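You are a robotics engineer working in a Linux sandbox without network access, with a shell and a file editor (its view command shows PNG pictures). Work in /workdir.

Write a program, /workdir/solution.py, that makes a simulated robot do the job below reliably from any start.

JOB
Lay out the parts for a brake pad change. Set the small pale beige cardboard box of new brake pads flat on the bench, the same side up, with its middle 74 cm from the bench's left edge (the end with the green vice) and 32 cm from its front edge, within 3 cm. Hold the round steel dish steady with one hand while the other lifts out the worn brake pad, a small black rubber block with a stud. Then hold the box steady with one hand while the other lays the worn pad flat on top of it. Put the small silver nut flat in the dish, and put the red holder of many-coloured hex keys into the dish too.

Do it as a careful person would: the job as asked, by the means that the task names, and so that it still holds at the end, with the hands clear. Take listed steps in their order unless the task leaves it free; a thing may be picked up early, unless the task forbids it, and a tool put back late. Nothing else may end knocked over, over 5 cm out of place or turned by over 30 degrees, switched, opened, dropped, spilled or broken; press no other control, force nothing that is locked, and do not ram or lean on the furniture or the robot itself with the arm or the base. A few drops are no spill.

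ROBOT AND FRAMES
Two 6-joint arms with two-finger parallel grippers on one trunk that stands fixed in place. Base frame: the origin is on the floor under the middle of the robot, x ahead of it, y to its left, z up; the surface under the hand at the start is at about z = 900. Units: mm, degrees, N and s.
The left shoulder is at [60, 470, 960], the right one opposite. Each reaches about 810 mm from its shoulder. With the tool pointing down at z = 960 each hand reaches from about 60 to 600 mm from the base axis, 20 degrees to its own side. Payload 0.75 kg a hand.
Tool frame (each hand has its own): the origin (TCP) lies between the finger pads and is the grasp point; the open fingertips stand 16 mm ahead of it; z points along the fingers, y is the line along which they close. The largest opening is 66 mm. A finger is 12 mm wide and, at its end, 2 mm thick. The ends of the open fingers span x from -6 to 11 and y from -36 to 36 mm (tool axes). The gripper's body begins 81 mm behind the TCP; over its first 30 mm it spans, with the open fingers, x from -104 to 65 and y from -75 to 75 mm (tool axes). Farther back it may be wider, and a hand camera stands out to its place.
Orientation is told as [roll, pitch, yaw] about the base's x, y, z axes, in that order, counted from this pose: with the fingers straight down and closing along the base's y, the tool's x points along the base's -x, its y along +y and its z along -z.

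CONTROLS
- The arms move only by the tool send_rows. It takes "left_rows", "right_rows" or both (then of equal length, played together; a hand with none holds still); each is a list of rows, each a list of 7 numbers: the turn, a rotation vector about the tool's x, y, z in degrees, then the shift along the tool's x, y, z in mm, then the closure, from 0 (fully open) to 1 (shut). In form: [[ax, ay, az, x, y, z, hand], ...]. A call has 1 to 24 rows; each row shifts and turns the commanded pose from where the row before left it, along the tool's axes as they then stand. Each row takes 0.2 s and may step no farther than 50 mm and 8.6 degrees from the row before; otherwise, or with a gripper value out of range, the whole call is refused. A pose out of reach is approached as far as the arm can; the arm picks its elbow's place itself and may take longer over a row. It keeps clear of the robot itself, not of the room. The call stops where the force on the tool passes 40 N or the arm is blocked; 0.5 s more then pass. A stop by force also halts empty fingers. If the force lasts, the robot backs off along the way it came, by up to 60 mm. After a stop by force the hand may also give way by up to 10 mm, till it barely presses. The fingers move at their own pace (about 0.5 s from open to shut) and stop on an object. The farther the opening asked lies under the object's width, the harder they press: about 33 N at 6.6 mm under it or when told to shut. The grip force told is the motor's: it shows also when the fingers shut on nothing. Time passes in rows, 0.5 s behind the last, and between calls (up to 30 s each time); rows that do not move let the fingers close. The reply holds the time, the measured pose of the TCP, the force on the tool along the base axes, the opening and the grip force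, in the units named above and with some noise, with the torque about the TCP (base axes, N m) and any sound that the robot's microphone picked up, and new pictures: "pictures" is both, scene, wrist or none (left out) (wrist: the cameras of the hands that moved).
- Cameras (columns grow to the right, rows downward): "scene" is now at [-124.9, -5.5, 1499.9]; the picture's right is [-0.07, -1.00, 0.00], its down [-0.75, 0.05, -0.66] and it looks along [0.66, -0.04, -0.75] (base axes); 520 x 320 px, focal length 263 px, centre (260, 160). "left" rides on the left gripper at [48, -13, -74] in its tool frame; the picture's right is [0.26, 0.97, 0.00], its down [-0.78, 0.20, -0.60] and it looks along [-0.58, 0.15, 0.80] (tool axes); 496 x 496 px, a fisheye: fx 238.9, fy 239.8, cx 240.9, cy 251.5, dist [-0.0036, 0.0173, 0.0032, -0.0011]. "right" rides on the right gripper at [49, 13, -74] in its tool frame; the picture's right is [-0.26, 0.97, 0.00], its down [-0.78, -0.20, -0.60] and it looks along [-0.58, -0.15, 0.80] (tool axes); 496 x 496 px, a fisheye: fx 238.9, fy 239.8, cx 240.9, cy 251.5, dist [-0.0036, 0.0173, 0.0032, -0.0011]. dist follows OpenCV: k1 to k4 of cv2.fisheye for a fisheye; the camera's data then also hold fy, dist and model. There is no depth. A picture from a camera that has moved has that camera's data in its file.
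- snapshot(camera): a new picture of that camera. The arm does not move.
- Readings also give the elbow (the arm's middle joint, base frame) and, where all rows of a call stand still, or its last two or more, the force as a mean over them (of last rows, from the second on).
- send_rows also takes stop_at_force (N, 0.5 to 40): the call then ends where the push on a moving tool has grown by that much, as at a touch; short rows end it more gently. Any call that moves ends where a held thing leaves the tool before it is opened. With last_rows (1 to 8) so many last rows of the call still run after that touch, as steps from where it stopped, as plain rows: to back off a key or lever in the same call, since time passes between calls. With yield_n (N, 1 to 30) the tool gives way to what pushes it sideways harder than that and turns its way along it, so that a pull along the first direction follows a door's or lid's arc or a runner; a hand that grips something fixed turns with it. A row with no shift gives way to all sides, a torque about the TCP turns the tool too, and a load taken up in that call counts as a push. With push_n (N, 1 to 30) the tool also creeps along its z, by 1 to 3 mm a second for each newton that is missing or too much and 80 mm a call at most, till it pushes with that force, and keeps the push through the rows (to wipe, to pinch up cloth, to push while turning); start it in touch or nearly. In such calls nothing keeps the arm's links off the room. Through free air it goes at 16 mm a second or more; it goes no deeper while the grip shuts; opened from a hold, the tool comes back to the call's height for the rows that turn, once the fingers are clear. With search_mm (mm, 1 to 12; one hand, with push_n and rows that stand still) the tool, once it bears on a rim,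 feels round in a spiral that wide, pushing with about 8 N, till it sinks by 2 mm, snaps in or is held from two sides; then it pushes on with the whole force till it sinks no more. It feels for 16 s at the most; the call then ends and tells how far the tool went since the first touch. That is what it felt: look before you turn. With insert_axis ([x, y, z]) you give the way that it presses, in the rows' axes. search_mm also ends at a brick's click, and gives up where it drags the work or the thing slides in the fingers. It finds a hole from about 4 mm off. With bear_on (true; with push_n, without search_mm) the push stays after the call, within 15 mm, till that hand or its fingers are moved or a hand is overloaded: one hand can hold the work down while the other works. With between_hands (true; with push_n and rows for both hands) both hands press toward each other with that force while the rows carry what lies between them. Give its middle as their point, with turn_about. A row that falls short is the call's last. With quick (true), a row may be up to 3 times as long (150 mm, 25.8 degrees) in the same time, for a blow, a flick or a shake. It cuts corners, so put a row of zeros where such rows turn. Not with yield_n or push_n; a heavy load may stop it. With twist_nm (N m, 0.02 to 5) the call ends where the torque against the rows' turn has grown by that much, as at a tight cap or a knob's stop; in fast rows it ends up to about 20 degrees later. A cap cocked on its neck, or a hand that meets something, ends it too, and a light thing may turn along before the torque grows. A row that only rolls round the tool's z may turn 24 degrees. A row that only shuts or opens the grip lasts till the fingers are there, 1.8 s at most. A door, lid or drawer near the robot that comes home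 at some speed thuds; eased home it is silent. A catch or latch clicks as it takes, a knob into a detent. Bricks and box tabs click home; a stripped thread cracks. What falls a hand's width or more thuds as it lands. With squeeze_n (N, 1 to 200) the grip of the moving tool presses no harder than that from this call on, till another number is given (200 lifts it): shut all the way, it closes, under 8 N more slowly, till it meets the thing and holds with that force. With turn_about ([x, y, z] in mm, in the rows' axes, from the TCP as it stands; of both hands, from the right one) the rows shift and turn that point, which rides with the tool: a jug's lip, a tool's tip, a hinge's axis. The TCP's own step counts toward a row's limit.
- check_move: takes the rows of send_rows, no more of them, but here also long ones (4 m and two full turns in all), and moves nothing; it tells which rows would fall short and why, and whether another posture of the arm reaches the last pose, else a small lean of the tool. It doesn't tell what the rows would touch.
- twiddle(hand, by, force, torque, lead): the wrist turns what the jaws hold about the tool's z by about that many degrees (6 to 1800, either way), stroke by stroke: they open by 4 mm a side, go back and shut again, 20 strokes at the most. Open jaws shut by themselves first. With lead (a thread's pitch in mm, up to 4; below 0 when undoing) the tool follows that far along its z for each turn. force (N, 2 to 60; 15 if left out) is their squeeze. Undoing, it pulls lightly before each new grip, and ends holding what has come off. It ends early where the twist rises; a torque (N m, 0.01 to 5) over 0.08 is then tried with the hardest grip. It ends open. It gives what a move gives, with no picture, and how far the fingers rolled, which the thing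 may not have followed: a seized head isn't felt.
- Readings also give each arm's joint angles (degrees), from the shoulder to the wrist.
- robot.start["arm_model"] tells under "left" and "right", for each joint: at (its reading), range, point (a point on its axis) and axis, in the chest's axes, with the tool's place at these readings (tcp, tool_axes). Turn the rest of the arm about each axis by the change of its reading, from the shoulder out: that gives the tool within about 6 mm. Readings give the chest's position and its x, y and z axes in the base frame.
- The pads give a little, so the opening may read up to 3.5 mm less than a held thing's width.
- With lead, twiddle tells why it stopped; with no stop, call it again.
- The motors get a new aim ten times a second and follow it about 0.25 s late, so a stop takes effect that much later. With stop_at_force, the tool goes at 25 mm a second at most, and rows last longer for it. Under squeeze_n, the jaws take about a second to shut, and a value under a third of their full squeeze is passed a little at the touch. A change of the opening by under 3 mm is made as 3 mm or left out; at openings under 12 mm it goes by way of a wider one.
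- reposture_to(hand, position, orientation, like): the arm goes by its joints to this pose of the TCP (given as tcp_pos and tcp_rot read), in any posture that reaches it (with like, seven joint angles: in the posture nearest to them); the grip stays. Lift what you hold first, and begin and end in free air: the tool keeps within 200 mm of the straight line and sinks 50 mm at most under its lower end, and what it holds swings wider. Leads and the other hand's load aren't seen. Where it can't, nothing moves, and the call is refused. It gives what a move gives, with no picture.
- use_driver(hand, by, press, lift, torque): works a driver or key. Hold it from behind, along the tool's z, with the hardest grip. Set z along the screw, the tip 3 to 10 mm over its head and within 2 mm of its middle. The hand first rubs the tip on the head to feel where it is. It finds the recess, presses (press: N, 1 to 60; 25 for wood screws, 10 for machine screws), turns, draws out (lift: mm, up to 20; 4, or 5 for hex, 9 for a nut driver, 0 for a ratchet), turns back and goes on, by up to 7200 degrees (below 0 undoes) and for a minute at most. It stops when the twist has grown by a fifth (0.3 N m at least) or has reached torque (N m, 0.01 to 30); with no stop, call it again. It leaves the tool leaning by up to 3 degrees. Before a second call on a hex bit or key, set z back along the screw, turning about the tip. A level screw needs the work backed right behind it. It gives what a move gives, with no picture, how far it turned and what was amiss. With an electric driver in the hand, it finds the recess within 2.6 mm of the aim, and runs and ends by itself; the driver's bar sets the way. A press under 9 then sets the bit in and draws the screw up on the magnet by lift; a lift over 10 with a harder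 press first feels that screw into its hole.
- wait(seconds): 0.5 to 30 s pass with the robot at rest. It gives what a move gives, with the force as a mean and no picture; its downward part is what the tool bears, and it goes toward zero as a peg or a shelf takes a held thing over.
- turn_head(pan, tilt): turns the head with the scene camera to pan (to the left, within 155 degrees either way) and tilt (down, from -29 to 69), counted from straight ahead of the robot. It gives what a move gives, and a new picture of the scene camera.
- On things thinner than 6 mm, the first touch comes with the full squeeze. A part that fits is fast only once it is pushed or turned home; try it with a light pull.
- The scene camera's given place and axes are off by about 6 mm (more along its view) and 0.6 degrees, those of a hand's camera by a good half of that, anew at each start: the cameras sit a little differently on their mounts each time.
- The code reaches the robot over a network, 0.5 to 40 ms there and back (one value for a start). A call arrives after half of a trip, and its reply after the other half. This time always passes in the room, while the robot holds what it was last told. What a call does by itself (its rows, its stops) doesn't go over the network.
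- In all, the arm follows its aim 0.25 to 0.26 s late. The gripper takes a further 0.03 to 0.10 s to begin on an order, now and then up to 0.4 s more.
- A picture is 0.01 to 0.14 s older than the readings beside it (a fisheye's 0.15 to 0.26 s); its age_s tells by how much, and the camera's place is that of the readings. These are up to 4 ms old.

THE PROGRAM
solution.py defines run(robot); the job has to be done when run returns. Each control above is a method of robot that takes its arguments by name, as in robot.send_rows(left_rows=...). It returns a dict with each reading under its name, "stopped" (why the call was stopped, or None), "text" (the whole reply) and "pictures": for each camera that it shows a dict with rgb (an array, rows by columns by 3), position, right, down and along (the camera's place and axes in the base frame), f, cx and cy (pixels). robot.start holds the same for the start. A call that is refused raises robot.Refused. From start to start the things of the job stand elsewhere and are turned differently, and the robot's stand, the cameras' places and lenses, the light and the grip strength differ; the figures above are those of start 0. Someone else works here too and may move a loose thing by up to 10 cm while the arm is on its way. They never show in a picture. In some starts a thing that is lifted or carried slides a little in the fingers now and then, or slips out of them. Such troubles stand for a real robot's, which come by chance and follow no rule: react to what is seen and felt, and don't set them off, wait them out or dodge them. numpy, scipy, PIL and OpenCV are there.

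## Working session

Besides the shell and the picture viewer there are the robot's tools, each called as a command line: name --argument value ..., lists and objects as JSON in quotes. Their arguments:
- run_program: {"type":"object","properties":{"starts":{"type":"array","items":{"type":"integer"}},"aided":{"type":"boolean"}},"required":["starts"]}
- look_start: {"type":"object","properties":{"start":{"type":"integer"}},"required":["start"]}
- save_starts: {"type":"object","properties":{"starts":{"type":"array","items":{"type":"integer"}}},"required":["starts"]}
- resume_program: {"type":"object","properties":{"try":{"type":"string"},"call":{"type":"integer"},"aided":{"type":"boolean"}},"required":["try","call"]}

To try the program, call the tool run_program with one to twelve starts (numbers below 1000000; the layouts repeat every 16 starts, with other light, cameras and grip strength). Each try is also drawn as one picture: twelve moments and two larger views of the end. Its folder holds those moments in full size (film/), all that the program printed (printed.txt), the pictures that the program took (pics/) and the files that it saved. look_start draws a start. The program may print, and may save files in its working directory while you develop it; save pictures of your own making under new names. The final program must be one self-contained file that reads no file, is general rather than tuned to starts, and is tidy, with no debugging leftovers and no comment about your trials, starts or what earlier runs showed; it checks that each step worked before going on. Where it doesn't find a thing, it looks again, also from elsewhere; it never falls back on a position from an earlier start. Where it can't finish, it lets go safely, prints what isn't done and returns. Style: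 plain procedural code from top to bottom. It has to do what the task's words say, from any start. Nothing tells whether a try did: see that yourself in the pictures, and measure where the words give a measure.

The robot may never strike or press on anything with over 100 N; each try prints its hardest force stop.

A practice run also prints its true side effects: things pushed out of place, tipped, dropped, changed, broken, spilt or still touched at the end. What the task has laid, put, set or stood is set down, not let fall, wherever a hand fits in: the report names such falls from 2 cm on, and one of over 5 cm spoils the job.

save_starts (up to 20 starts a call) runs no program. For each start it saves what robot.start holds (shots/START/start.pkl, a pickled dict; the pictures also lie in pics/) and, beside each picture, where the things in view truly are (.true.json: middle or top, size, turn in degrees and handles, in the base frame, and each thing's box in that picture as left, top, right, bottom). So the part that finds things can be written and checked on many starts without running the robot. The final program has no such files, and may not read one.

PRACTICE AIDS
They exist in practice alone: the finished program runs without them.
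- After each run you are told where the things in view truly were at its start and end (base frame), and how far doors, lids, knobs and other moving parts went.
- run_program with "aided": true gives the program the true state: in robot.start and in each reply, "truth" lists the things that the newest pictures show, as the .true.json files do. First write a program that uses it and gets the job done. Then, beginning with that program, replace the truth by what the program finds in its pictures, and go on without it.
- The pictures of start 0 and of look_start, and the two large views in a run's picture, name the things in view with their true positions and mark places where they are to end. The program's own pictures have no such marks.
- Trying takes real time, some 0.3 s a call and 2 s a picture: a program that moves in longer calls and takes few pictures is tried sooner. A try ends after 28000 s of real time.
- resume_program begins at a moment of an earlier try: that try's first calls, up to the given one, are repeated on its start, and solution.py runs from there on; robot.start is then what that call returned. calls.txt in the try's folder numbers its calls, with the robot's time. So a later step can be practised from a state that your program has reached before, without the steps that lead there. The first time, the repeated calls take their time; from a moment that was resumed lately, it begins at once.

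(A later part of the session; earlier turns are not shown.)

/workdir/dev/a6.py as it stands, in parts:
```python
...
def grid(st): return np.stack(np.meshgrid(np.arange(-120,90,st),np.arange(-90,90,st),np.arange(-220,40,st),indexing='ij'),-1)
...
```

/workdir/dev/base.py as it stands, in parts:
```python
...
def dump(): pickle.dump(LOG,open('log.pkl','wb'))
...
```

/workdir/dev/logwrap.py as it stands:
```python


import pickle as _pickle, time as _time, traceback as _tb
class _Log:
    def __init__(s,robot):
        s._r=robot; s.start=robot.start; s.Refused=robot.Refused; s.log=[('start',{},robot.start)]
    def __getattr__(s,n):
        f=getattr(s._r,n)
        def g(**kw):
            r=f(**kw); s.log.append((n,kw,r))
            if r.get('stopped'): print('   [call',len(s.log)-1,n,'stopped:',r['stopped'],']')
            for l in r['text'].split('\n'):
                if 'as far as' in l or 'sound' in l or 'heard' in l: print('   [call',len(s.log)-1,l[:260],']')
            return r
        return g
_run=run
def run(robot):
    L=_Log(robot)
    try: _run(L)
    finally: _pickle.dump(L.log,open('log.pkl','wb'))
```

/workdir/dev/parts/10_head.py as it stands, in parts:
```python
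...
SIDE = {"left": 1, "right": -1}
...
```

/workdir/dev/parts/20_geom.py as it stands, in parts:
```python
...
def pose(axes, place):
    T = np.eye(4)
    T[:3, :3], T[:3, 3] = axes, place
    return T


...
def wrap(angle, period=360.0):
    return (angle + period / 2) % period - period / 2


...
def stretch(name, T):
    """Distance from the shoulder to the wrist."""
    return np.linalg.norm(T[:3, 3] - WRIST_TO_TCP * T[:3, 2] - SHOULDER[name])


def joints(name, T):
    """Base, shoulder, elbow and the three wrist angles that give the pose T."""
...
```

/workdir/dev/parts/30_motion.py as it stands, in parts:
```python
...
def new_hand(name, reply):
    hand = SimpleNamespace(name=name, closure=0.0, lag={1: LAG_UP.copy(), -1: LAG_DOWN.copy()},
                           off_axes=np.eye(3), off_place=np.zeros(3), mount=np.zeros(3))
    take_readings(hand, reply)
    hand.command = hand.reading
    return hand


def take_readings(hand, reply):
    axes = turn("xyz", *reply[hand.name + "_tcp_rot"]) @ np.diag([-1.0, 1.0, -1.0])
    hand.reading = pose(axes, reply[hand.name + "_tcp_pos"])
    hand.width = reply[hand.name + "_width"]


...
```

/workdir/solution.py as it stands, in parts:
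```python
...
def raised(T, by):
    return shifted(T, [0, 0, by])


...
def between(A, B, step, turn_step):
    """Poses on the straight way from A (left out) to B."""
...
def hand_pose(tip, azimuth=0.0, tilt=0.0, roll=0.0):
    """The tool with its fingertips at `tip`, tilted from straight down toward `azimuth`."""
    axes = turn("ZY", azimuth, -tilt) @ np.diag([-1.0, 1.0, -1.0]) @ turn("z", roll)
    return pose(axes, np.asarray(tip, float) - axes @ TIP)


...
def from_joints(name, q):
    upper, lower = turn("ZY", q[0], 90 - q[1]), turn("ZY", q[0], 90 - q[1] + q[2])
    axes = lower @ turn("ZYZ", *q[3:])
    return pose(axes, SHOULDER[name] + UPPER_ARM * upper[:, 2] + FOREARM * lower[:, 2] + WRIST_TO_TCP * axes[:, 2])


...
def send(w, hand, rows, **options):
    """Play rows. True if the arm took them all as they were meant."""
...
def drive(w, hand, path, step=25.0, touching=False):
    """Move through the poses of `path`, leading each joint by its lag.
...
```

View /tmp/a.png

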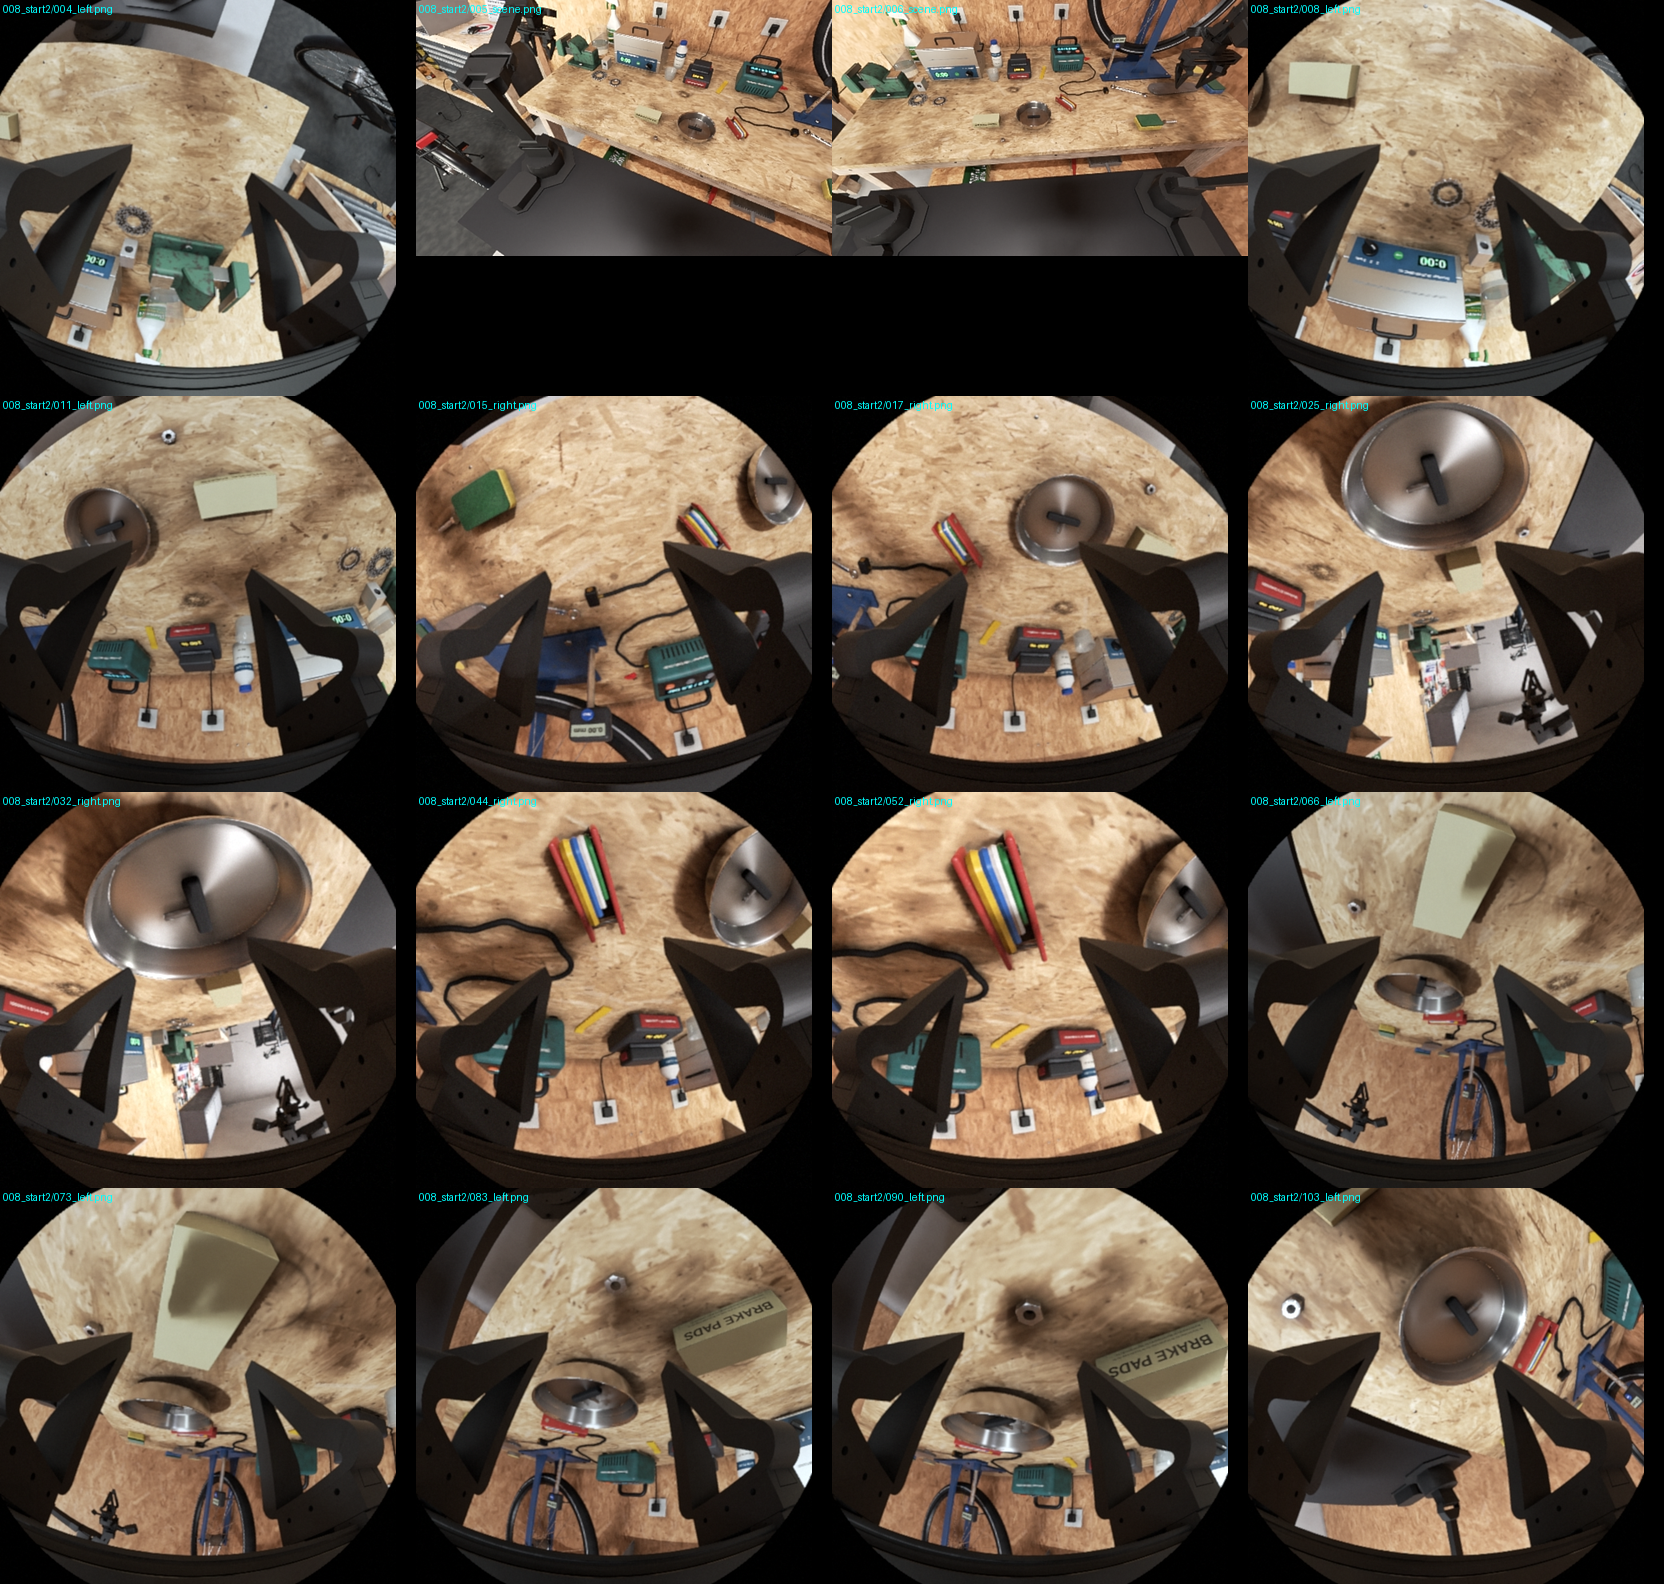

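```bash
cd /workdir/dev; cat > lib.py <<'EOF'
import glob, pickle
_src=''.join(open(f).read() for f in sorted(glob.glob('/workdir/dev/parts/*.py')))
exec(compile(_src,'solution','exec'))
np.set_printoptions(suppress=True,linewidth=200,precision=2)
def load(run): return pickle.load(open(f'/workdir/runs/{run}/log.pkl','rb'))
EOF
cat > b1.py <<'EOF'
from lib import *
import sys
rec=[]
for d in sorted(glob.glob('../runs/008_*')):
    log=load(d.split('/')[-1])
    H={n:new_hand(n,log[0][2]) for n in SIDE}
    for k,(name,kw,r) in enumerate(log[1:],1):
        if name!='send_rows': continue
        for n,h in H.items():
            q0=joints(n,h.reading); c0=joints(n,h.command)
            take_readings(h,r)
            rows=kw.get(n+'_rows')
            if not rows: continue
            for row in rows: h.command=h.command@pose(Rotation.from_rotvec(row[:3],degrees=True).as_matrix(),row[3:6])
            q=joints(n,h.reading); c=joints(n,h.command)
            rec.append((d[-7:],k,n,len(rows),q,wrap(q-q0),wrap(c-q),wrap(c0-q0),stretch(n,h.reading)))
pickle.dump(rec,open('/tmp/rec.pkl','wb'))
for r in rec:
    if r[0].endswith('start2') and 16<r[1]<60: print(r[1],r[2][0],r[3],'dq',r[5],'lag',r[6])
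EOF
python3 b1.py
```

```text
17 r 4 dq [-0.29 -0.08  0.66  0.72 -0.07 -0.25] lag [ 0.02 -0.8  -0.49 -0.46  0.49  0.24]
18 r 4 dq [ 0.28  0.1  -0.99 -0.41  0.88  1.02] lag [ 0.23  1.36 -0.33 -0.36 -0.02  0.18]
19 r 4 dq [-0.    0.05 -0.19 -0.49  0.15 -0.05] lag [-0.09  1.33  0.24 -0.08 -0.69 -0.75]
21 r 5 dq [-0.24 -0.81  7.06  1.68 -7.01 -4.94] lag [-0.01 -1.19 -0.17 -0.22 -0.55 -0.11]
22 r 4 dq [ 0.07 -0.53  0.06  0.15 -0.14  0.58] lag [ 0.24 -0.93 -0.8  -0.12  0.27  0.23]
23 r 4 dq [ 0.04  0.19 -0.44  0.39  0.59 -0.08] lag [ 0.27  1.43 -0.79 -0.4  -0.06  0.33]
24 r 4 dq [ 0.02  0.1  -0.19 -0.02 -0.25  0.15] lag [ 0.26  1.41 -0.61 -0.35 -0.62  0.18]
25 r 4 dq [-0.03  0.06  0.07  0.01 -0.4  -0.12] lag [ 0.29  1.33 -0.04 -0.63 -0.3   0.27]
27 r 5 dq [  0.03   1.12 -12.02  -3.2   11.64   6.28] lag [ 0.34  1.32 -0.25 -0.33 -0.04  0.31]
28 r 4 dq [ 0.06 -0.25  0.39 -0.1   0.19  0.07] lag [ 0.26 -0.77  0.09 -0.01 -0.19  0.41]
29 r 4 dq [-0.09  0.16  0.5   0.29 -0.51  0.11] lag [ 0.08  1.32 -0.25  0.09  0.05  0.38]
30 r 4 dq [ 0.01  0.02 -0.07  0.36  0.05  0.1 ] lag [ 0.1   1.31 -0.54 -0.18  0.26  0.26]
31 r 11 dq [ -7.36   6.25  11.24 -24.61  -3.83  49.98] lag [ 0.12 -0.79 -0.53 -0.84  0.13  0.56]
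32 r 4 dq [ 0.   -0.11 -0.01 -0.73 -0.04  0.47] lag [ 0.18 -0.72 -0.47 -0.64 -0.04  0.25]
33 r 4 dq [-0.02  0.05 -0.3   0.45  0.17 -0.47] lag [ 0.26  1.36 -0.1  -0.41 -0.29  0.04]
34 r 4 dq [ 0.01  0.09  0.33 -0.09 -0.64  0.04] lag [ 0.36  1.29 -0.24 -0.8   0.11  0.38]
35 r 4 dq [ 0.05 -0.24 -0.09 -0.22  0.25  0.04] lag [ 0.36 -0.63 -0.15 -0.73  0.29  0.46]
37 r 4 dq [ 0.2  -0.89  5.47 -0.04 -6.17  0.12] lag [ 0.14 -0.53  0.59 -0.26 -0.73  0.29]
38 r 4 dq [-0.14  0.04  1.35  0.45 -1.29 -0.19] lag [ 0.05  1.41  0.11 -0.55 -0.3   0.07]
39 r 4 dq [-0.12  0.1  -0.31 -0.35  0.5  -0.12] lag [ 0.13  1.36 -0.7  -0.68  0.22  0.21]
40 r 4 dq [ 0.   -0.02 -0.46  0.33  0.05 -0.06] lag [ 0.42  1.33 -0.43 -0.95 -0.42  0.66]
41 r 4 dq [ 0.12  0.06  0.12 -0.03 -0.37  0.12] lag [ 0.36  1.24  0.26 -0.92 -0.17  0.74]
43 r 5 dq [  0.1    1.14 -10.52  -0.74  12.33   0.65] lag [ 0.26  1.15 -1.68 -0.5   1.02  0.36]
44 r 4 dq [-0.21 -0.25 -2.44  0.2   1.6  -0.24] lag [ 0.16 -0.55 -0.52 -0.33  0.25 -0.07]
45 r 4 dq [-0.01  0.02  1.46  0.48 -1.03 -0.36] lag [ 0.47 -0.58 -0.03 -0.6   0.07  0.18]
46 r 4 dq [ 0.01 -0.25 -0.53 -0.02  0.48  0.02] lag [ 0.53 -0.37 -0.27 -0.76  0.01  0.58]
47 r 12 dq [-30.18  40.51  26.6   -0.8   32.75   6.5 ] lag [ 1.72  1.19  0.7  -0.98  0.12  1.31]
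48 l 15 dq [-22.75 -30.98  -2.88 -29.12 -39.49  76.12] lag [-0.46 -0.43 -1.12  0.61  0.35 -0.43]
49 l 4 dq [-0.12  0.01 -0.09  1.26  1.09 -0.38] lag [-0.33  0.66 -0.47  0.55  0.23 -0.48]
50 l 4 dq [ 0.18  0.07 -0.13 -0.33  0.26  0.2 ] lag [-0.18  1.23 -0.12  0.41 -0.34 -0.39]
51 l 4 dq [ 0.16  0.44  0.02 -0.32 -0.72 -0.1 ] lag [-0.18  1.36  0.21  0.52 -0.31 -0.27]
52 l 4 dq [ 0.04  0.12  0.38 -0.04  0.06  0.08] lag [-0.22  1.38  0.17  0.71 -0.35 -0.34]
54 l 4 dq [ 0.11 -1.81  5.16 -1.92 -5.99  4.32] lag [-0.37 -0.5   0.27  0.87 -0.6  -0.66]
55 l 4 dq [-0.26 -0.05  0.27  0.18 -0.39 -0.09] lag [-0.34 -0.51  0.1   0.88 -0.48 -0.71]
56 l 4 dq [-0.01 -0.01 -0.74  0.36  0.5  -0.41] lag [-0.06 -0.51 -0.55  0.69 -0.16 -0.52]
57 l 4 dq [-0.01 -0.04  0.44  0.29 -0.63 -0.28] lag [ 0.07 -0.47  0.22  0.39 -0.23 -0.19]
58 l 4 dq [ 0.12 -0.12  0.07 -0.16  0.18  0.09] lag [ 0.08 -0.31  0.28  0.08 -0.09  0.19]
```

```bash
cd /workdir/dev; cat > e5.py <<'EOF'


def run(robot):
    w=SimpleNamespace(robot=robot,hands={n:new_hand(n,robot.start) for n in SIDE})
    L,R=w.hands['left'],w.hands['right']
    out=[]
    def raw(h,qc,hold=1):
        T=from_joints(h.name,qc); rows=[]; A=h.command
        for B in between(A,T,25,5)+[T]*hold:
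            m=np.linalg.inv(A)@B; A=B
            rows.append([float(v) for v in (*Rotation.from_matrix(m[:3,:3]).as_rotvec(degrees=True),*m[:3,3],0)])
        h.command=T; send(w,h,rows)
        return joints(h.name,h.reading)
    drive(w,L,[hand_pose((300,500,1130))],40)
    for tag,T in (('pad',hand_pose((420,-36,1060),90,33)),('far',hand_pose((555,60,1060),50,45))):
        drive(w,R,[T],40)
        qc=joints('right',R.command)
        for k in range(4):
            out.append((tag,'creep',k,qc.copy(),joints('right',R.reading))); r=robot.wait(seconds=0.5 if k<2 else 2); take_readings(R,r)
        for j in range(6):
            st=(0.2,0.5,0.4,0.4,0.3,0.3)[j]
            for d in [1]*5+[-1]*8+[1]*4:
                qc[j]+=d*st; out.append((tag,j,d,qc.copy(),raw(R,qc)))
        for dz in (-30,-10,-3,-3,3,3,10,30):
            T=raised(R.command,dz); qc=joints('right',T); out.append((tag,'z',dz,qc.copy(),raw(R,qc,0)))
            for k in range(2):
                r=robot.wait(seconds=0.5 if k<1 else 2); take_readings(R,r); out.append((tag,'w',k,qc.copy(),joints('right',R.reading)))
    import pickle; pickle.dump(out,open('out.pkl','wb'))
EOF
cat parts/*.py e5.py logwrap.py > ../solution.py
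```

```text
(no output)
```

run_program --starts '[2,5]' --aided true

```text
start 2: the program ran to its end; ended at 279 s after 263 calls; force stops 1, the hardest at 40 N; side effects: none; picture: runs/009_start2/film.png
truly, at the start (base frame, mm): brake pad box middle [416.0, 183.0, 916.0], turned -90.0 degrees; service bench top top [680.0, -100.0, 900.0], turned -90.0 degrees; steel parts dish middle [420.0, -20.0, 921.0], turned -90.0 degrees; worn brake block middle [430.0, -20.0, 919.0], turned -90.0 degrees; nut middle [318.0, 112.0, 904.0], turned -26.0 degrees; hex key set middle [502.0, -174.0, 914.0], turned 36.0 degrees
truly, at the end (base frame, mm): brake pad box middle [416.0, 183.0, 916.0], turned -90.0 degrees; service bench top top [680.0, -100.0, 900.0], turned -90.0 degrees; steel parts dish middle [420.0, -20.0, 921.0], turned -90.0 degrees; worn brake block middle [430.0, -20.0, 919.0], turned -90.0 degrees; nut middle [318.0, 112.0, 904.0], turned -26.0 degrees; hex key set middle [502.0, -174.0, 914.0], turned 36.0 degrees; measuring cup middle [740.0, 180.0, 925.0], turned -90.0 degrees; battery charger middle [788.0, 40.0, 924.0], turned -90.0 degrees; spare drill battery middle [812.0, 40.0, 969.0], turned -90.0 degrees; spare drill battery release button middle [812.0, -6.0, 970.0], slid to -0.0 (shut 0.0, open 3.0); tyre lever middle [771.0, -90.0, 905.0], turned -15.0 degrees; cleaner time dial middle [733.0, 300.0, 943.0], turned to -50.0 degrees (shut -50.0, open 50.0); cleaning fluid bottle cap middle [870.0, 165.0, 1041.0], turned -90.0 degrees; cleaning fluid bottle middle [870.0, 165.0, 973.0], turned -90.0 degrees; inflator hose middle [655.0, -285.0, 907.0]; small sprocket middle [580.0, 430.0, 901.0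], turned -90.0 degrees
truly, parts that move: inflator minus key slides from 0 (shut) to 2 (open) mm: -0 at the start, -0 to -0 on the way, -0 at the end; inflator plus key slides from 0 (shut) to 2 (open) mm: -0 at the start, -0 to -0 on the way, -0 at the end; cleaner time dial turns from -50 (shut) to 50 (open) degrees: -50 at the start, -50 to -50 on the way, -50 at the end; spare drill battery release button slides from 0 (shut) to 3 (open) mm: -0 at the start, -0 to -0 on the way, -0 at the end
   [call 241 wait stopped: stopped (right hand): the force on the tool passed its limit at 40 N (the readings are from after the stop); the commanded pose is now the measured one ]

start 5: the program ran to its end; ended at 286 s after 263 calls; force stops 1, the hardest at 40 N; side effects: none; picture: runs/009_start5/film.png
truly, at the start (base frame, mm): brake pad box middle [470.0, 136.0, 916.0], turned -90.0 degrees; service bench top top [680.0, -100.0, 900.0], turned -90.0 degrees; steel parts dish middle [420.0, -20.0, 921.0], turned -90.0 degrees; worn brake block middle [430.0, -20.0, 919.0], turned -90.0 degrees; nut middle [274.0, 102.0, 904.0], turned 11.0 degrees; hex key set middle [496.0, -220.0, 914.0], turned -78.0 degrees
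truly, at the end (base frame, mm): brake pad box middle [470.0, 136.0, 916.0], turned -90.0 degrees; service bench top top [680.0, -100.0, 900.0], turned -90.0 degrees; steel parts dish middle [420.0, -20.0, 921.0], turned -90.0 degrees; worn brake block middle [430.0, -20.0, 919.0], turned -90.0 degrees; nut middle [274.0, 102.0, 904.0], turned 11.0 degrees; hex key set middle [496.0, -220.0, 914.0], turned -78.0 degrees; measuring cup middle [740.0, 180.0, 925.0], turned -90.0 degrees; battery charger middle [788.0, 40.0, 924.0], turned -90.0 degrees; spare drill battery middle [812.0, 40.0, 969.0], turned -90.0 degrees; spare drill battery release button middle [812.0, -6.0, 970.0], slid to -0.0 (shut 0.0, open 3.0); tyre lever middle [771.0, -90.0, 905.0], turned -15.0 degrees; cleaner time dial middle [733.0, 300.0, 943.0], turned to -50.0 degrees (shut -50.0, open 50.0); cleaning fluid bottle cap middle [870.0, 165.0, 1041.0], turned -90.0 degrees; cleaning fluid bottle middle [870.0, 165.0, 973.0], turned -90.0 degrees; small sprocket middle [580.0, 430.0, 901.0], turned -90.0 degrees; inflator hose middle [655.0, -285.0, 907.0]
truly, parts that move: cleaner time dial turns from -50 (shut) to 50 (open) degrees: -50 at the start, -50 to -50 on the way, -50 at the end; cleaner start key slides from 0 (shut) to 2 (open) mm: -0 at the start, -0 to -0 on the way, -0 at the end; spare drill battery release button slides from 0 (shut) to 3 (open) mm: -0 at the start, -0 to -0 on the way, -0 at the end
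   [call 240 send_rows stopped: stopped in row 2 (right hand): the force on the tool passed its limit at 40 N (the readings are from after the stop); the commanded pose is now the measured one ]
```

```bash
cd /workdir/dev; cat > b2.py <<'EOF'
from lib import *
import matplotlib; matplotlib.use('Agg'); import matplotlib.pyplot as plt
fig,ax=plt.subplots(4,6,figsize=(20,11))
for a,s in enumerate((2,5)):
    o=pickle.load(open(f'../runs/009_start{s}/out.pkl','rb'))
    for b,tag in enumerate(('pad','far')):
        for j in range(6):
            d=[(x[3][j],x[4][j]) for x in o if x[0]==tag and x[1]==j]; d=np.array(d)
            ax[2*a+b,j].plot(d[:,0],d[:,1],'.-'); ax[2*a+b,j].plot(d[:,0],d[:,0],'k:'); ax[2*a+b,j].grid()
        if s==2:
          for x in o:
            if x[0]==tag and x[1] in('creep','z','w'): print(tag,x[1],x[2],wrap(x[3]-x[4]),(from_joints('right',x[4])-from_joints('right',x[3]))[:3,3].round(1))
plt.tight_layout(); plt.savefig('/tmp/a.png',dpi=80)
EOF
python3 b2.py
```

```text
Traceback (most recent call last):
  File "/workdir/dev/b2.py", line 2, in <module>
    import matplotlib; matplotlib.use('Agg'); import matplotlib.pyplot as plt
    ^^^^^^^^^^^^^^^^^
ModuleNotFoundError: No module named 'matplotlib'
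```

```bash
cd /workdir/dev; cat > b2.py <<'EOF'
from lib import *
for a,s in enumerate((2,5)):
    o=pickle.load(open(f'../runs/009_start{s}/out.pkl','rb'))
    for b,tag in enumerate(('pad','far')):
        for j in range(6):
            d=[(x[3][j],x[4][j]) for x in o if x[0]==tag and x[1]==j]; d=np.array(d)
            print(s,tag,j,'lag',wrap(d[:,0]-d[:,1]))
        if s==2:
          for x in o:
            if x[0]==tag and x[1] in('creep','z','w'): print(tag,x[1],x[2],wrap(x[3]-x[4]),(from_joints('right',x[4])-from_joints('right',x[3]))[:3,3].round(1))
EOF
python3 b2.py
```

```text
2 pad 0 lag [ 0.35  0.27  0.19  0.35  0.28  0.06 -0.08 -0.14 -0.1   0.    0.17  0.21 -0.04  0.2   0.35  0.31  0.43]
2 pad 1 lag [ 0.08  0.58  1.04  1.6   1.76  1.19  0.76  0.21 -0.24 -0.77 -0.52 -0.88 -0.6  -0.18  0.3   0.87  1.29]
2 pad 2 lag [-0.23  0.16  0.15  0.23 -0.07 -0.41 -0.75 -0.51 -0.54 -0.28 -0.21 -0.29 -0.37  0.04  0.19 -0.24 -0.02]
2 pad 3 lag [-0.15 -0.19  0.22 -0.12 -0.16 -0.43 -0.35 -0.27 -0.2  -0.61 -0.65 -0.53 -0.61 -0.2   0.2  -0.05 -0.29]
2 pad 4 lag [ 0.2   0.23  0.1   0.35  0.33 -0.07 -0.33 -0.65 -0.51 -0.65 -0.24 -0.48 -0.74 -0.58 -0.17 -0.24  0.07]
2 pad 5 lag [ 0.19 -0.07  0.18  0.46  0.31  0.01  0.23 -0.1  -0.16 -0.55 -0.35 -0.07 -0.37 -0.08  0.17 -0.15  0.14]
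pad creep 0 [ 0.06 -1.03 -1.06 -0.09  0.52 -0.12] [-1.7 -2.1  3.8]
pad creep 1 [ 0.1  -1.04 -1.08 -0.19  0.57 -0.06] [-1.5 -2.1  4. ]
pad creep 2 [ 0.12 -0.98 -0.96 -0.23  0.47  0.03] [-1.4 -2.1  4.1]
pad creep 3 [ 0.14 -0.96 -0.86 -0.22  0.39  0.01] [-1.3 -2.2  4.5]
pad z -30 [-0.01  0.93  1.18  0.32 -1.   -0.5 ] [ 1.3  0.7 -2.9]
pad w 0 [ 0.    0.92  0.89  0.21 -0.84 -0.34] [ 1.   0.6 -4.3]
pad w 1 [-0.01  0.88  0.79  0.2  -0.78 -0.32] [ 0.8  0.6 -4.5]
pad z -10 [-0.02  0.87  0.56  0.06 -0.73 -0.19] [-0.   0.6 -5.6]
pad w 0 [ 0.    0.83  0.36  0.02 -0.6  -0.09] [-0.   0.3 -6.3]
pad w 1 [ 0.02  0.75  0.21  0.04 -0.5  -0.14] [-0.  -0.  -6.4]
pad z -3 [ 0.03  0.82  0.49  0.1  -0.65 -0.15] [ 0.5  0.1 -5.6]
pad w 0 [ 0.06  0.78  0.36 -0.01 -0.53 -0.05] [ 0.5  0.1 -5.7]
pad w 1 [ 0.02  0.73  0.27  0.12 -0.5  -0.2 ] [ 0.3 -0.1 -5.9]
pad z -3 [ 0.    0.72  0.44  0.12 -0.68 -0.21] [-0. -0. -5.]
pad w 0 [ 0.    0.72  0.4   0.12 -0.65 -0.19] [-0.  -0.  -5.2]
pad w 1 [ 0.01  0.66  0.26  0.1  -0.58 -0.15] [-0.2 -0.2 -5.4]
pad z 3 [ 0.02  0.64 -0.15 -0.06 -0.18  0.09] [-0.2 -0.1 -7.2]
pad w 0 [ 0.01  0.64 -0.05 -0.01 -0.23  0.1 ] [-0.1 -0.  -6.7]
pad w 1 [ 0.01  0.59 -0.01 -0.01 -0.17  0.07] [ 0.1  0.2 -5.9]
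pad z 3 [ 0.02  0.7  -0.35 -0.14  0.01  0.14] [-0.2  0.1 -8.7]
pad w 0 [-0.02  0.65 -0.33 -0.05  0.05  0.05] [-0.2  0.2 -8.2]
pad w 1 [-0.02  0.6  -0.27 -0.08  0.05  0.1 ] [-0.2  0.4 -7.3]
pad z 10 [-0.02  0.58 -0.27 -0.2   0.05  0.22] [-0.3  0.7 -7. ]
pad w 0 [-0.01  0.6  -0.15 -0.18 -0.05  0.18] [-0.2  0.7 -6.5]
pad w 1 [ 0.03  0.62  0.04 -0.2  -0.26  0.23] [-0.1  0.5 -5.7]
pad z 30 [ 0.01  0.16 -0.44 -0.2   0.09  0.29] [-0.6  0.1 -3.9]
pad w 0 [-0.04  0.1  -0.34 -0.1   0.04  0.15] [-0.8  0.2 -2.9]
pad w 1 [-0.    0.09 -0.28 -0.15  0.06  0.25] [-0.5  0.2 -2.3]
2 far 0 lag [ 0.21  0.12  0.19  0.16  0.14 -0.03 -0.04  0.03 -0.11 -0.14  0.02 -0.17 -0.09  0.11  0.13  0.12  0.08]
2 far 1 lag [ 0.93  1.03  1.51  2.12  2.28  2.11  0.76  1.15  0.68  0.01 -0.4  -0.47 -0.34 -0.06  1.59  1.43  2.19]
2 far 2 lag [ 0.4   0.8   1.2   1.5   1.96  1.6   1.2   0.8   0.4   0.   -0.4  -0.8  -1.2  -0.8  -0.4   0.    0.4 ]
2 far 3 lag [ 0.14  0.15  0.02 -0.2   0.14 -0.38 -0.34 -0.28 -0.53 -0.34 -0.3  -0.22 -0.33  0.2  -0.17  0.09  0.06]
2 far 4 lag [-0.05 -0.69 -0.45 -0.52 -0.05 -0.59 -0.94 -0.53 -0.56 -0.53 -0.7  -0.5  -0.5  -0.38 -0.43 -0.23 -0.36]
2 far 5 lag [-0.13  0.16 -0.07 -0.06  0.17 -0.12 -0.42 -0.25 -0.46 -0.21 -0.49 -0.3  -0.54 -0.18  0.12  0.06  0.37]
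far creep 0 [ 0.19 -0.21  0.   -0.52 -0.87  0.32] [-1.3 -2.3  0.5]
far creep 1 [ 0.19 -0.22  0.   -0.52 -0.88  0.31] [-1.3 -2.2  0.6]
far creep 2 [ 0.18 -0.21  0.   -0.52 -0.77  0.31] [-1.2 -2.   0.8]
far creep 3 [ 0.14 -0.18  0.   -0.5  -0.64  0.27] [-1.2 -1.4  0.7]
far z -30 [-0.01  2.42  0.9   0.01 -0.72 -0.25] [  1.5   1.8 -24.3]
far w 0 [ 0.05  2.51  1.05  0.03 -0.68 -0.07] [  2.4   1.6 -24.2]
far w 1 [ 0.04  2.52  1.1   0.08 -0.73 -0.04] [  2.4   1.6 -24. ]
far z -10 [ 0.05  2.76  0.74  0.14 -0.61 -0.2 ] [  2.2   1.  -29.4]
far w 0 [ 0.03  2.82  0.69  0.24 -0.5  -0.34] [  2.4   1.1 -30.2]
far w 1 [ 0.02  2.87  0.81  0.26 -0.67 -0.37] [  2.2   1.1 -30.3]
far z -3 [ 0.02  2.95  1.34  0.15 -1.02 -0.32] [  2.1   1.5 -28.1]
far w 0 [ 0.02  2.9   1.19  0.13 -0.83 -0.3 ] [  2.2   1.6 -28.1]
far w 1 [ 0.02  2.9   1.17  0.13 -0.81 -0.3 ] [  2.2   1.6 -28.2]
far z -3 [ 0.06  2.95  1.04  0.02 -0.73 -0.12] [  2.2   1.4 -29.7]
far w 0 [ 0.03  2.91  0.88  0.12 -0.61 -0.28] [  2.1   1.4 -30.1]
far w 1 [ 0.03  2.89  0.9   0.12 -0.65 -0.27] [  2.1   1.3 -29.8]
far z 3 [ 0.03  2.84  0.28  0.1  -0.18 -0.23] [  2.    1.2 -32.8]
far w 0 [ 0.03  2.74  0.1   0.08 -0.   -0.22] [  2.    1.2 -32.5]
far w 1 [ 0.04  2.78  0.27  0.08 -0.13 -0.22] [  2.1   1.2 -32. ]
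far z 3 [ 0.06  2.6   0.02 -0.02 -0.06 -0.06] [  1.8   1.  -31.6]
far w 0 [ 0.05  2.54 -0.06 -0.03  0.04 -0.06] [  1.8   1.1 -31.1]
far w 1 [ 0.04  2.62  0.29  0.   -0.22 -0.1 ] [  1.8   1.3 -30.1]
far z 10 [ 0.01  2.23  0.24 -0.03 -0.27  0.03] [  1.4   1.5 -25.8]
far w 0 [ 0.03  2.23  0.34 -0.06 -0.26  0.06] [  1.7   1.5 -25.1]
far w 1 [ 0.06  2.37  0.8  -0.06 -0.58  0.06] [  2.    1.5 -24.1]
far z 30 [ 0.07  1.39  0.4  -0.18 -0.07  0.25] [  1.9   1.6 -14.1]
far w 0 [ 0.11  1.54  0.4  -0.3  -0.23  0.34] [  1.9   1.4 -16.2]
far w 1 [ 0.14  1.53  0.4  -0.33 -0.24  0.37] [  2.    1.2 -16.1]
5 pad 0 lag [0.39 0.38 0.39 0.44 0.45 0.26 0.06 0.01 0.01 0.04 0.05 0.04 0.01 0.22 0.37 0.42 0.37]
5 pad 1 lag [ 0.43  0.98  1.45  1.9   1.96  1.36  0.91  0.41 -0.12 -0.46 -0.56 -0.43 -0.71 -0.06  0.42  0.94  1.41]
5 pad 2 lag [ 0.13 -0.22  0.13  0.46  0.36  0.14 -0.29 -0.01  0.19 -0.04 -0.41 -0.43 -0.43 -0.11  0.19 -0.15  0.21]
5 pad 3 lag [-0.2  -0.14 -0.13 -0.1  -0.12 -0.39 -0.42 -0.56 -0.46 -0.42 -0.34 -0.27 -0.15 -0.16 -0.11 -0.11 -0.15]
5 pad 4 lag [ 0.12  0.15  0.09  0.24  0.17 -0.15 -0.47 -0.68  0.05 -0.07 -0.37 -0.71  0.09 -0.15  0.22  0.03 -0.33]
5 pad 5 lag [-0.18  0.16  0.23  0.53  0.38  0.07 -0.2  -0.18  0.07  0.03 -0.3  -0.33 -0.21  0.1   0.1   0.37  0.25]
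5 far 0 lag [ 0.27  0.25  0.28  0.25  0.16 -0.01 -0.08  0.07 -0.12 -0.11 -0.05 -0.01 -0.11  0.06  0.09  0.3   0.23]
5 far 1 lag [ 1.67  1.12  1.5   2.13  2.11  2.01  0.47 -0.21 -0.05 -0.18 -0.18  0.06 -0.14  0.6   1.42  1.    1.99]
5 far 2 lag [ 0.4  0.8  1.2  1.6  2.   1.6  1.2  0.8  0.4  0.  -0.4 -0.8 -1.2 -0.8 -0.4  0.   0.4]
5 far 3 lag [ 0.28  0.25 -0.19  0.07 -0.46 -0.54 -0.83 -0.36 -0.31 -0.41 -0.02 -0.42 -0.35  0.08 -0.12  0.13 -0.3 ]
5 far 4 lag [-0.4   0.05 -0.14 -0.48 -0.05 -0.43 -0.76 -0.31 -0.65 -0.29 -0.52 -0.68 -0.7  -0.31 -0.58 -0.03 -0.52]
5 far 5 lag [-0.02  0.28  0.2   0.35  0.3  -0.   -0.3  -0.05 -0.34 -0.08 -0.39 -0.   -0.28  0.06  0.35  0.11  0.41]
```

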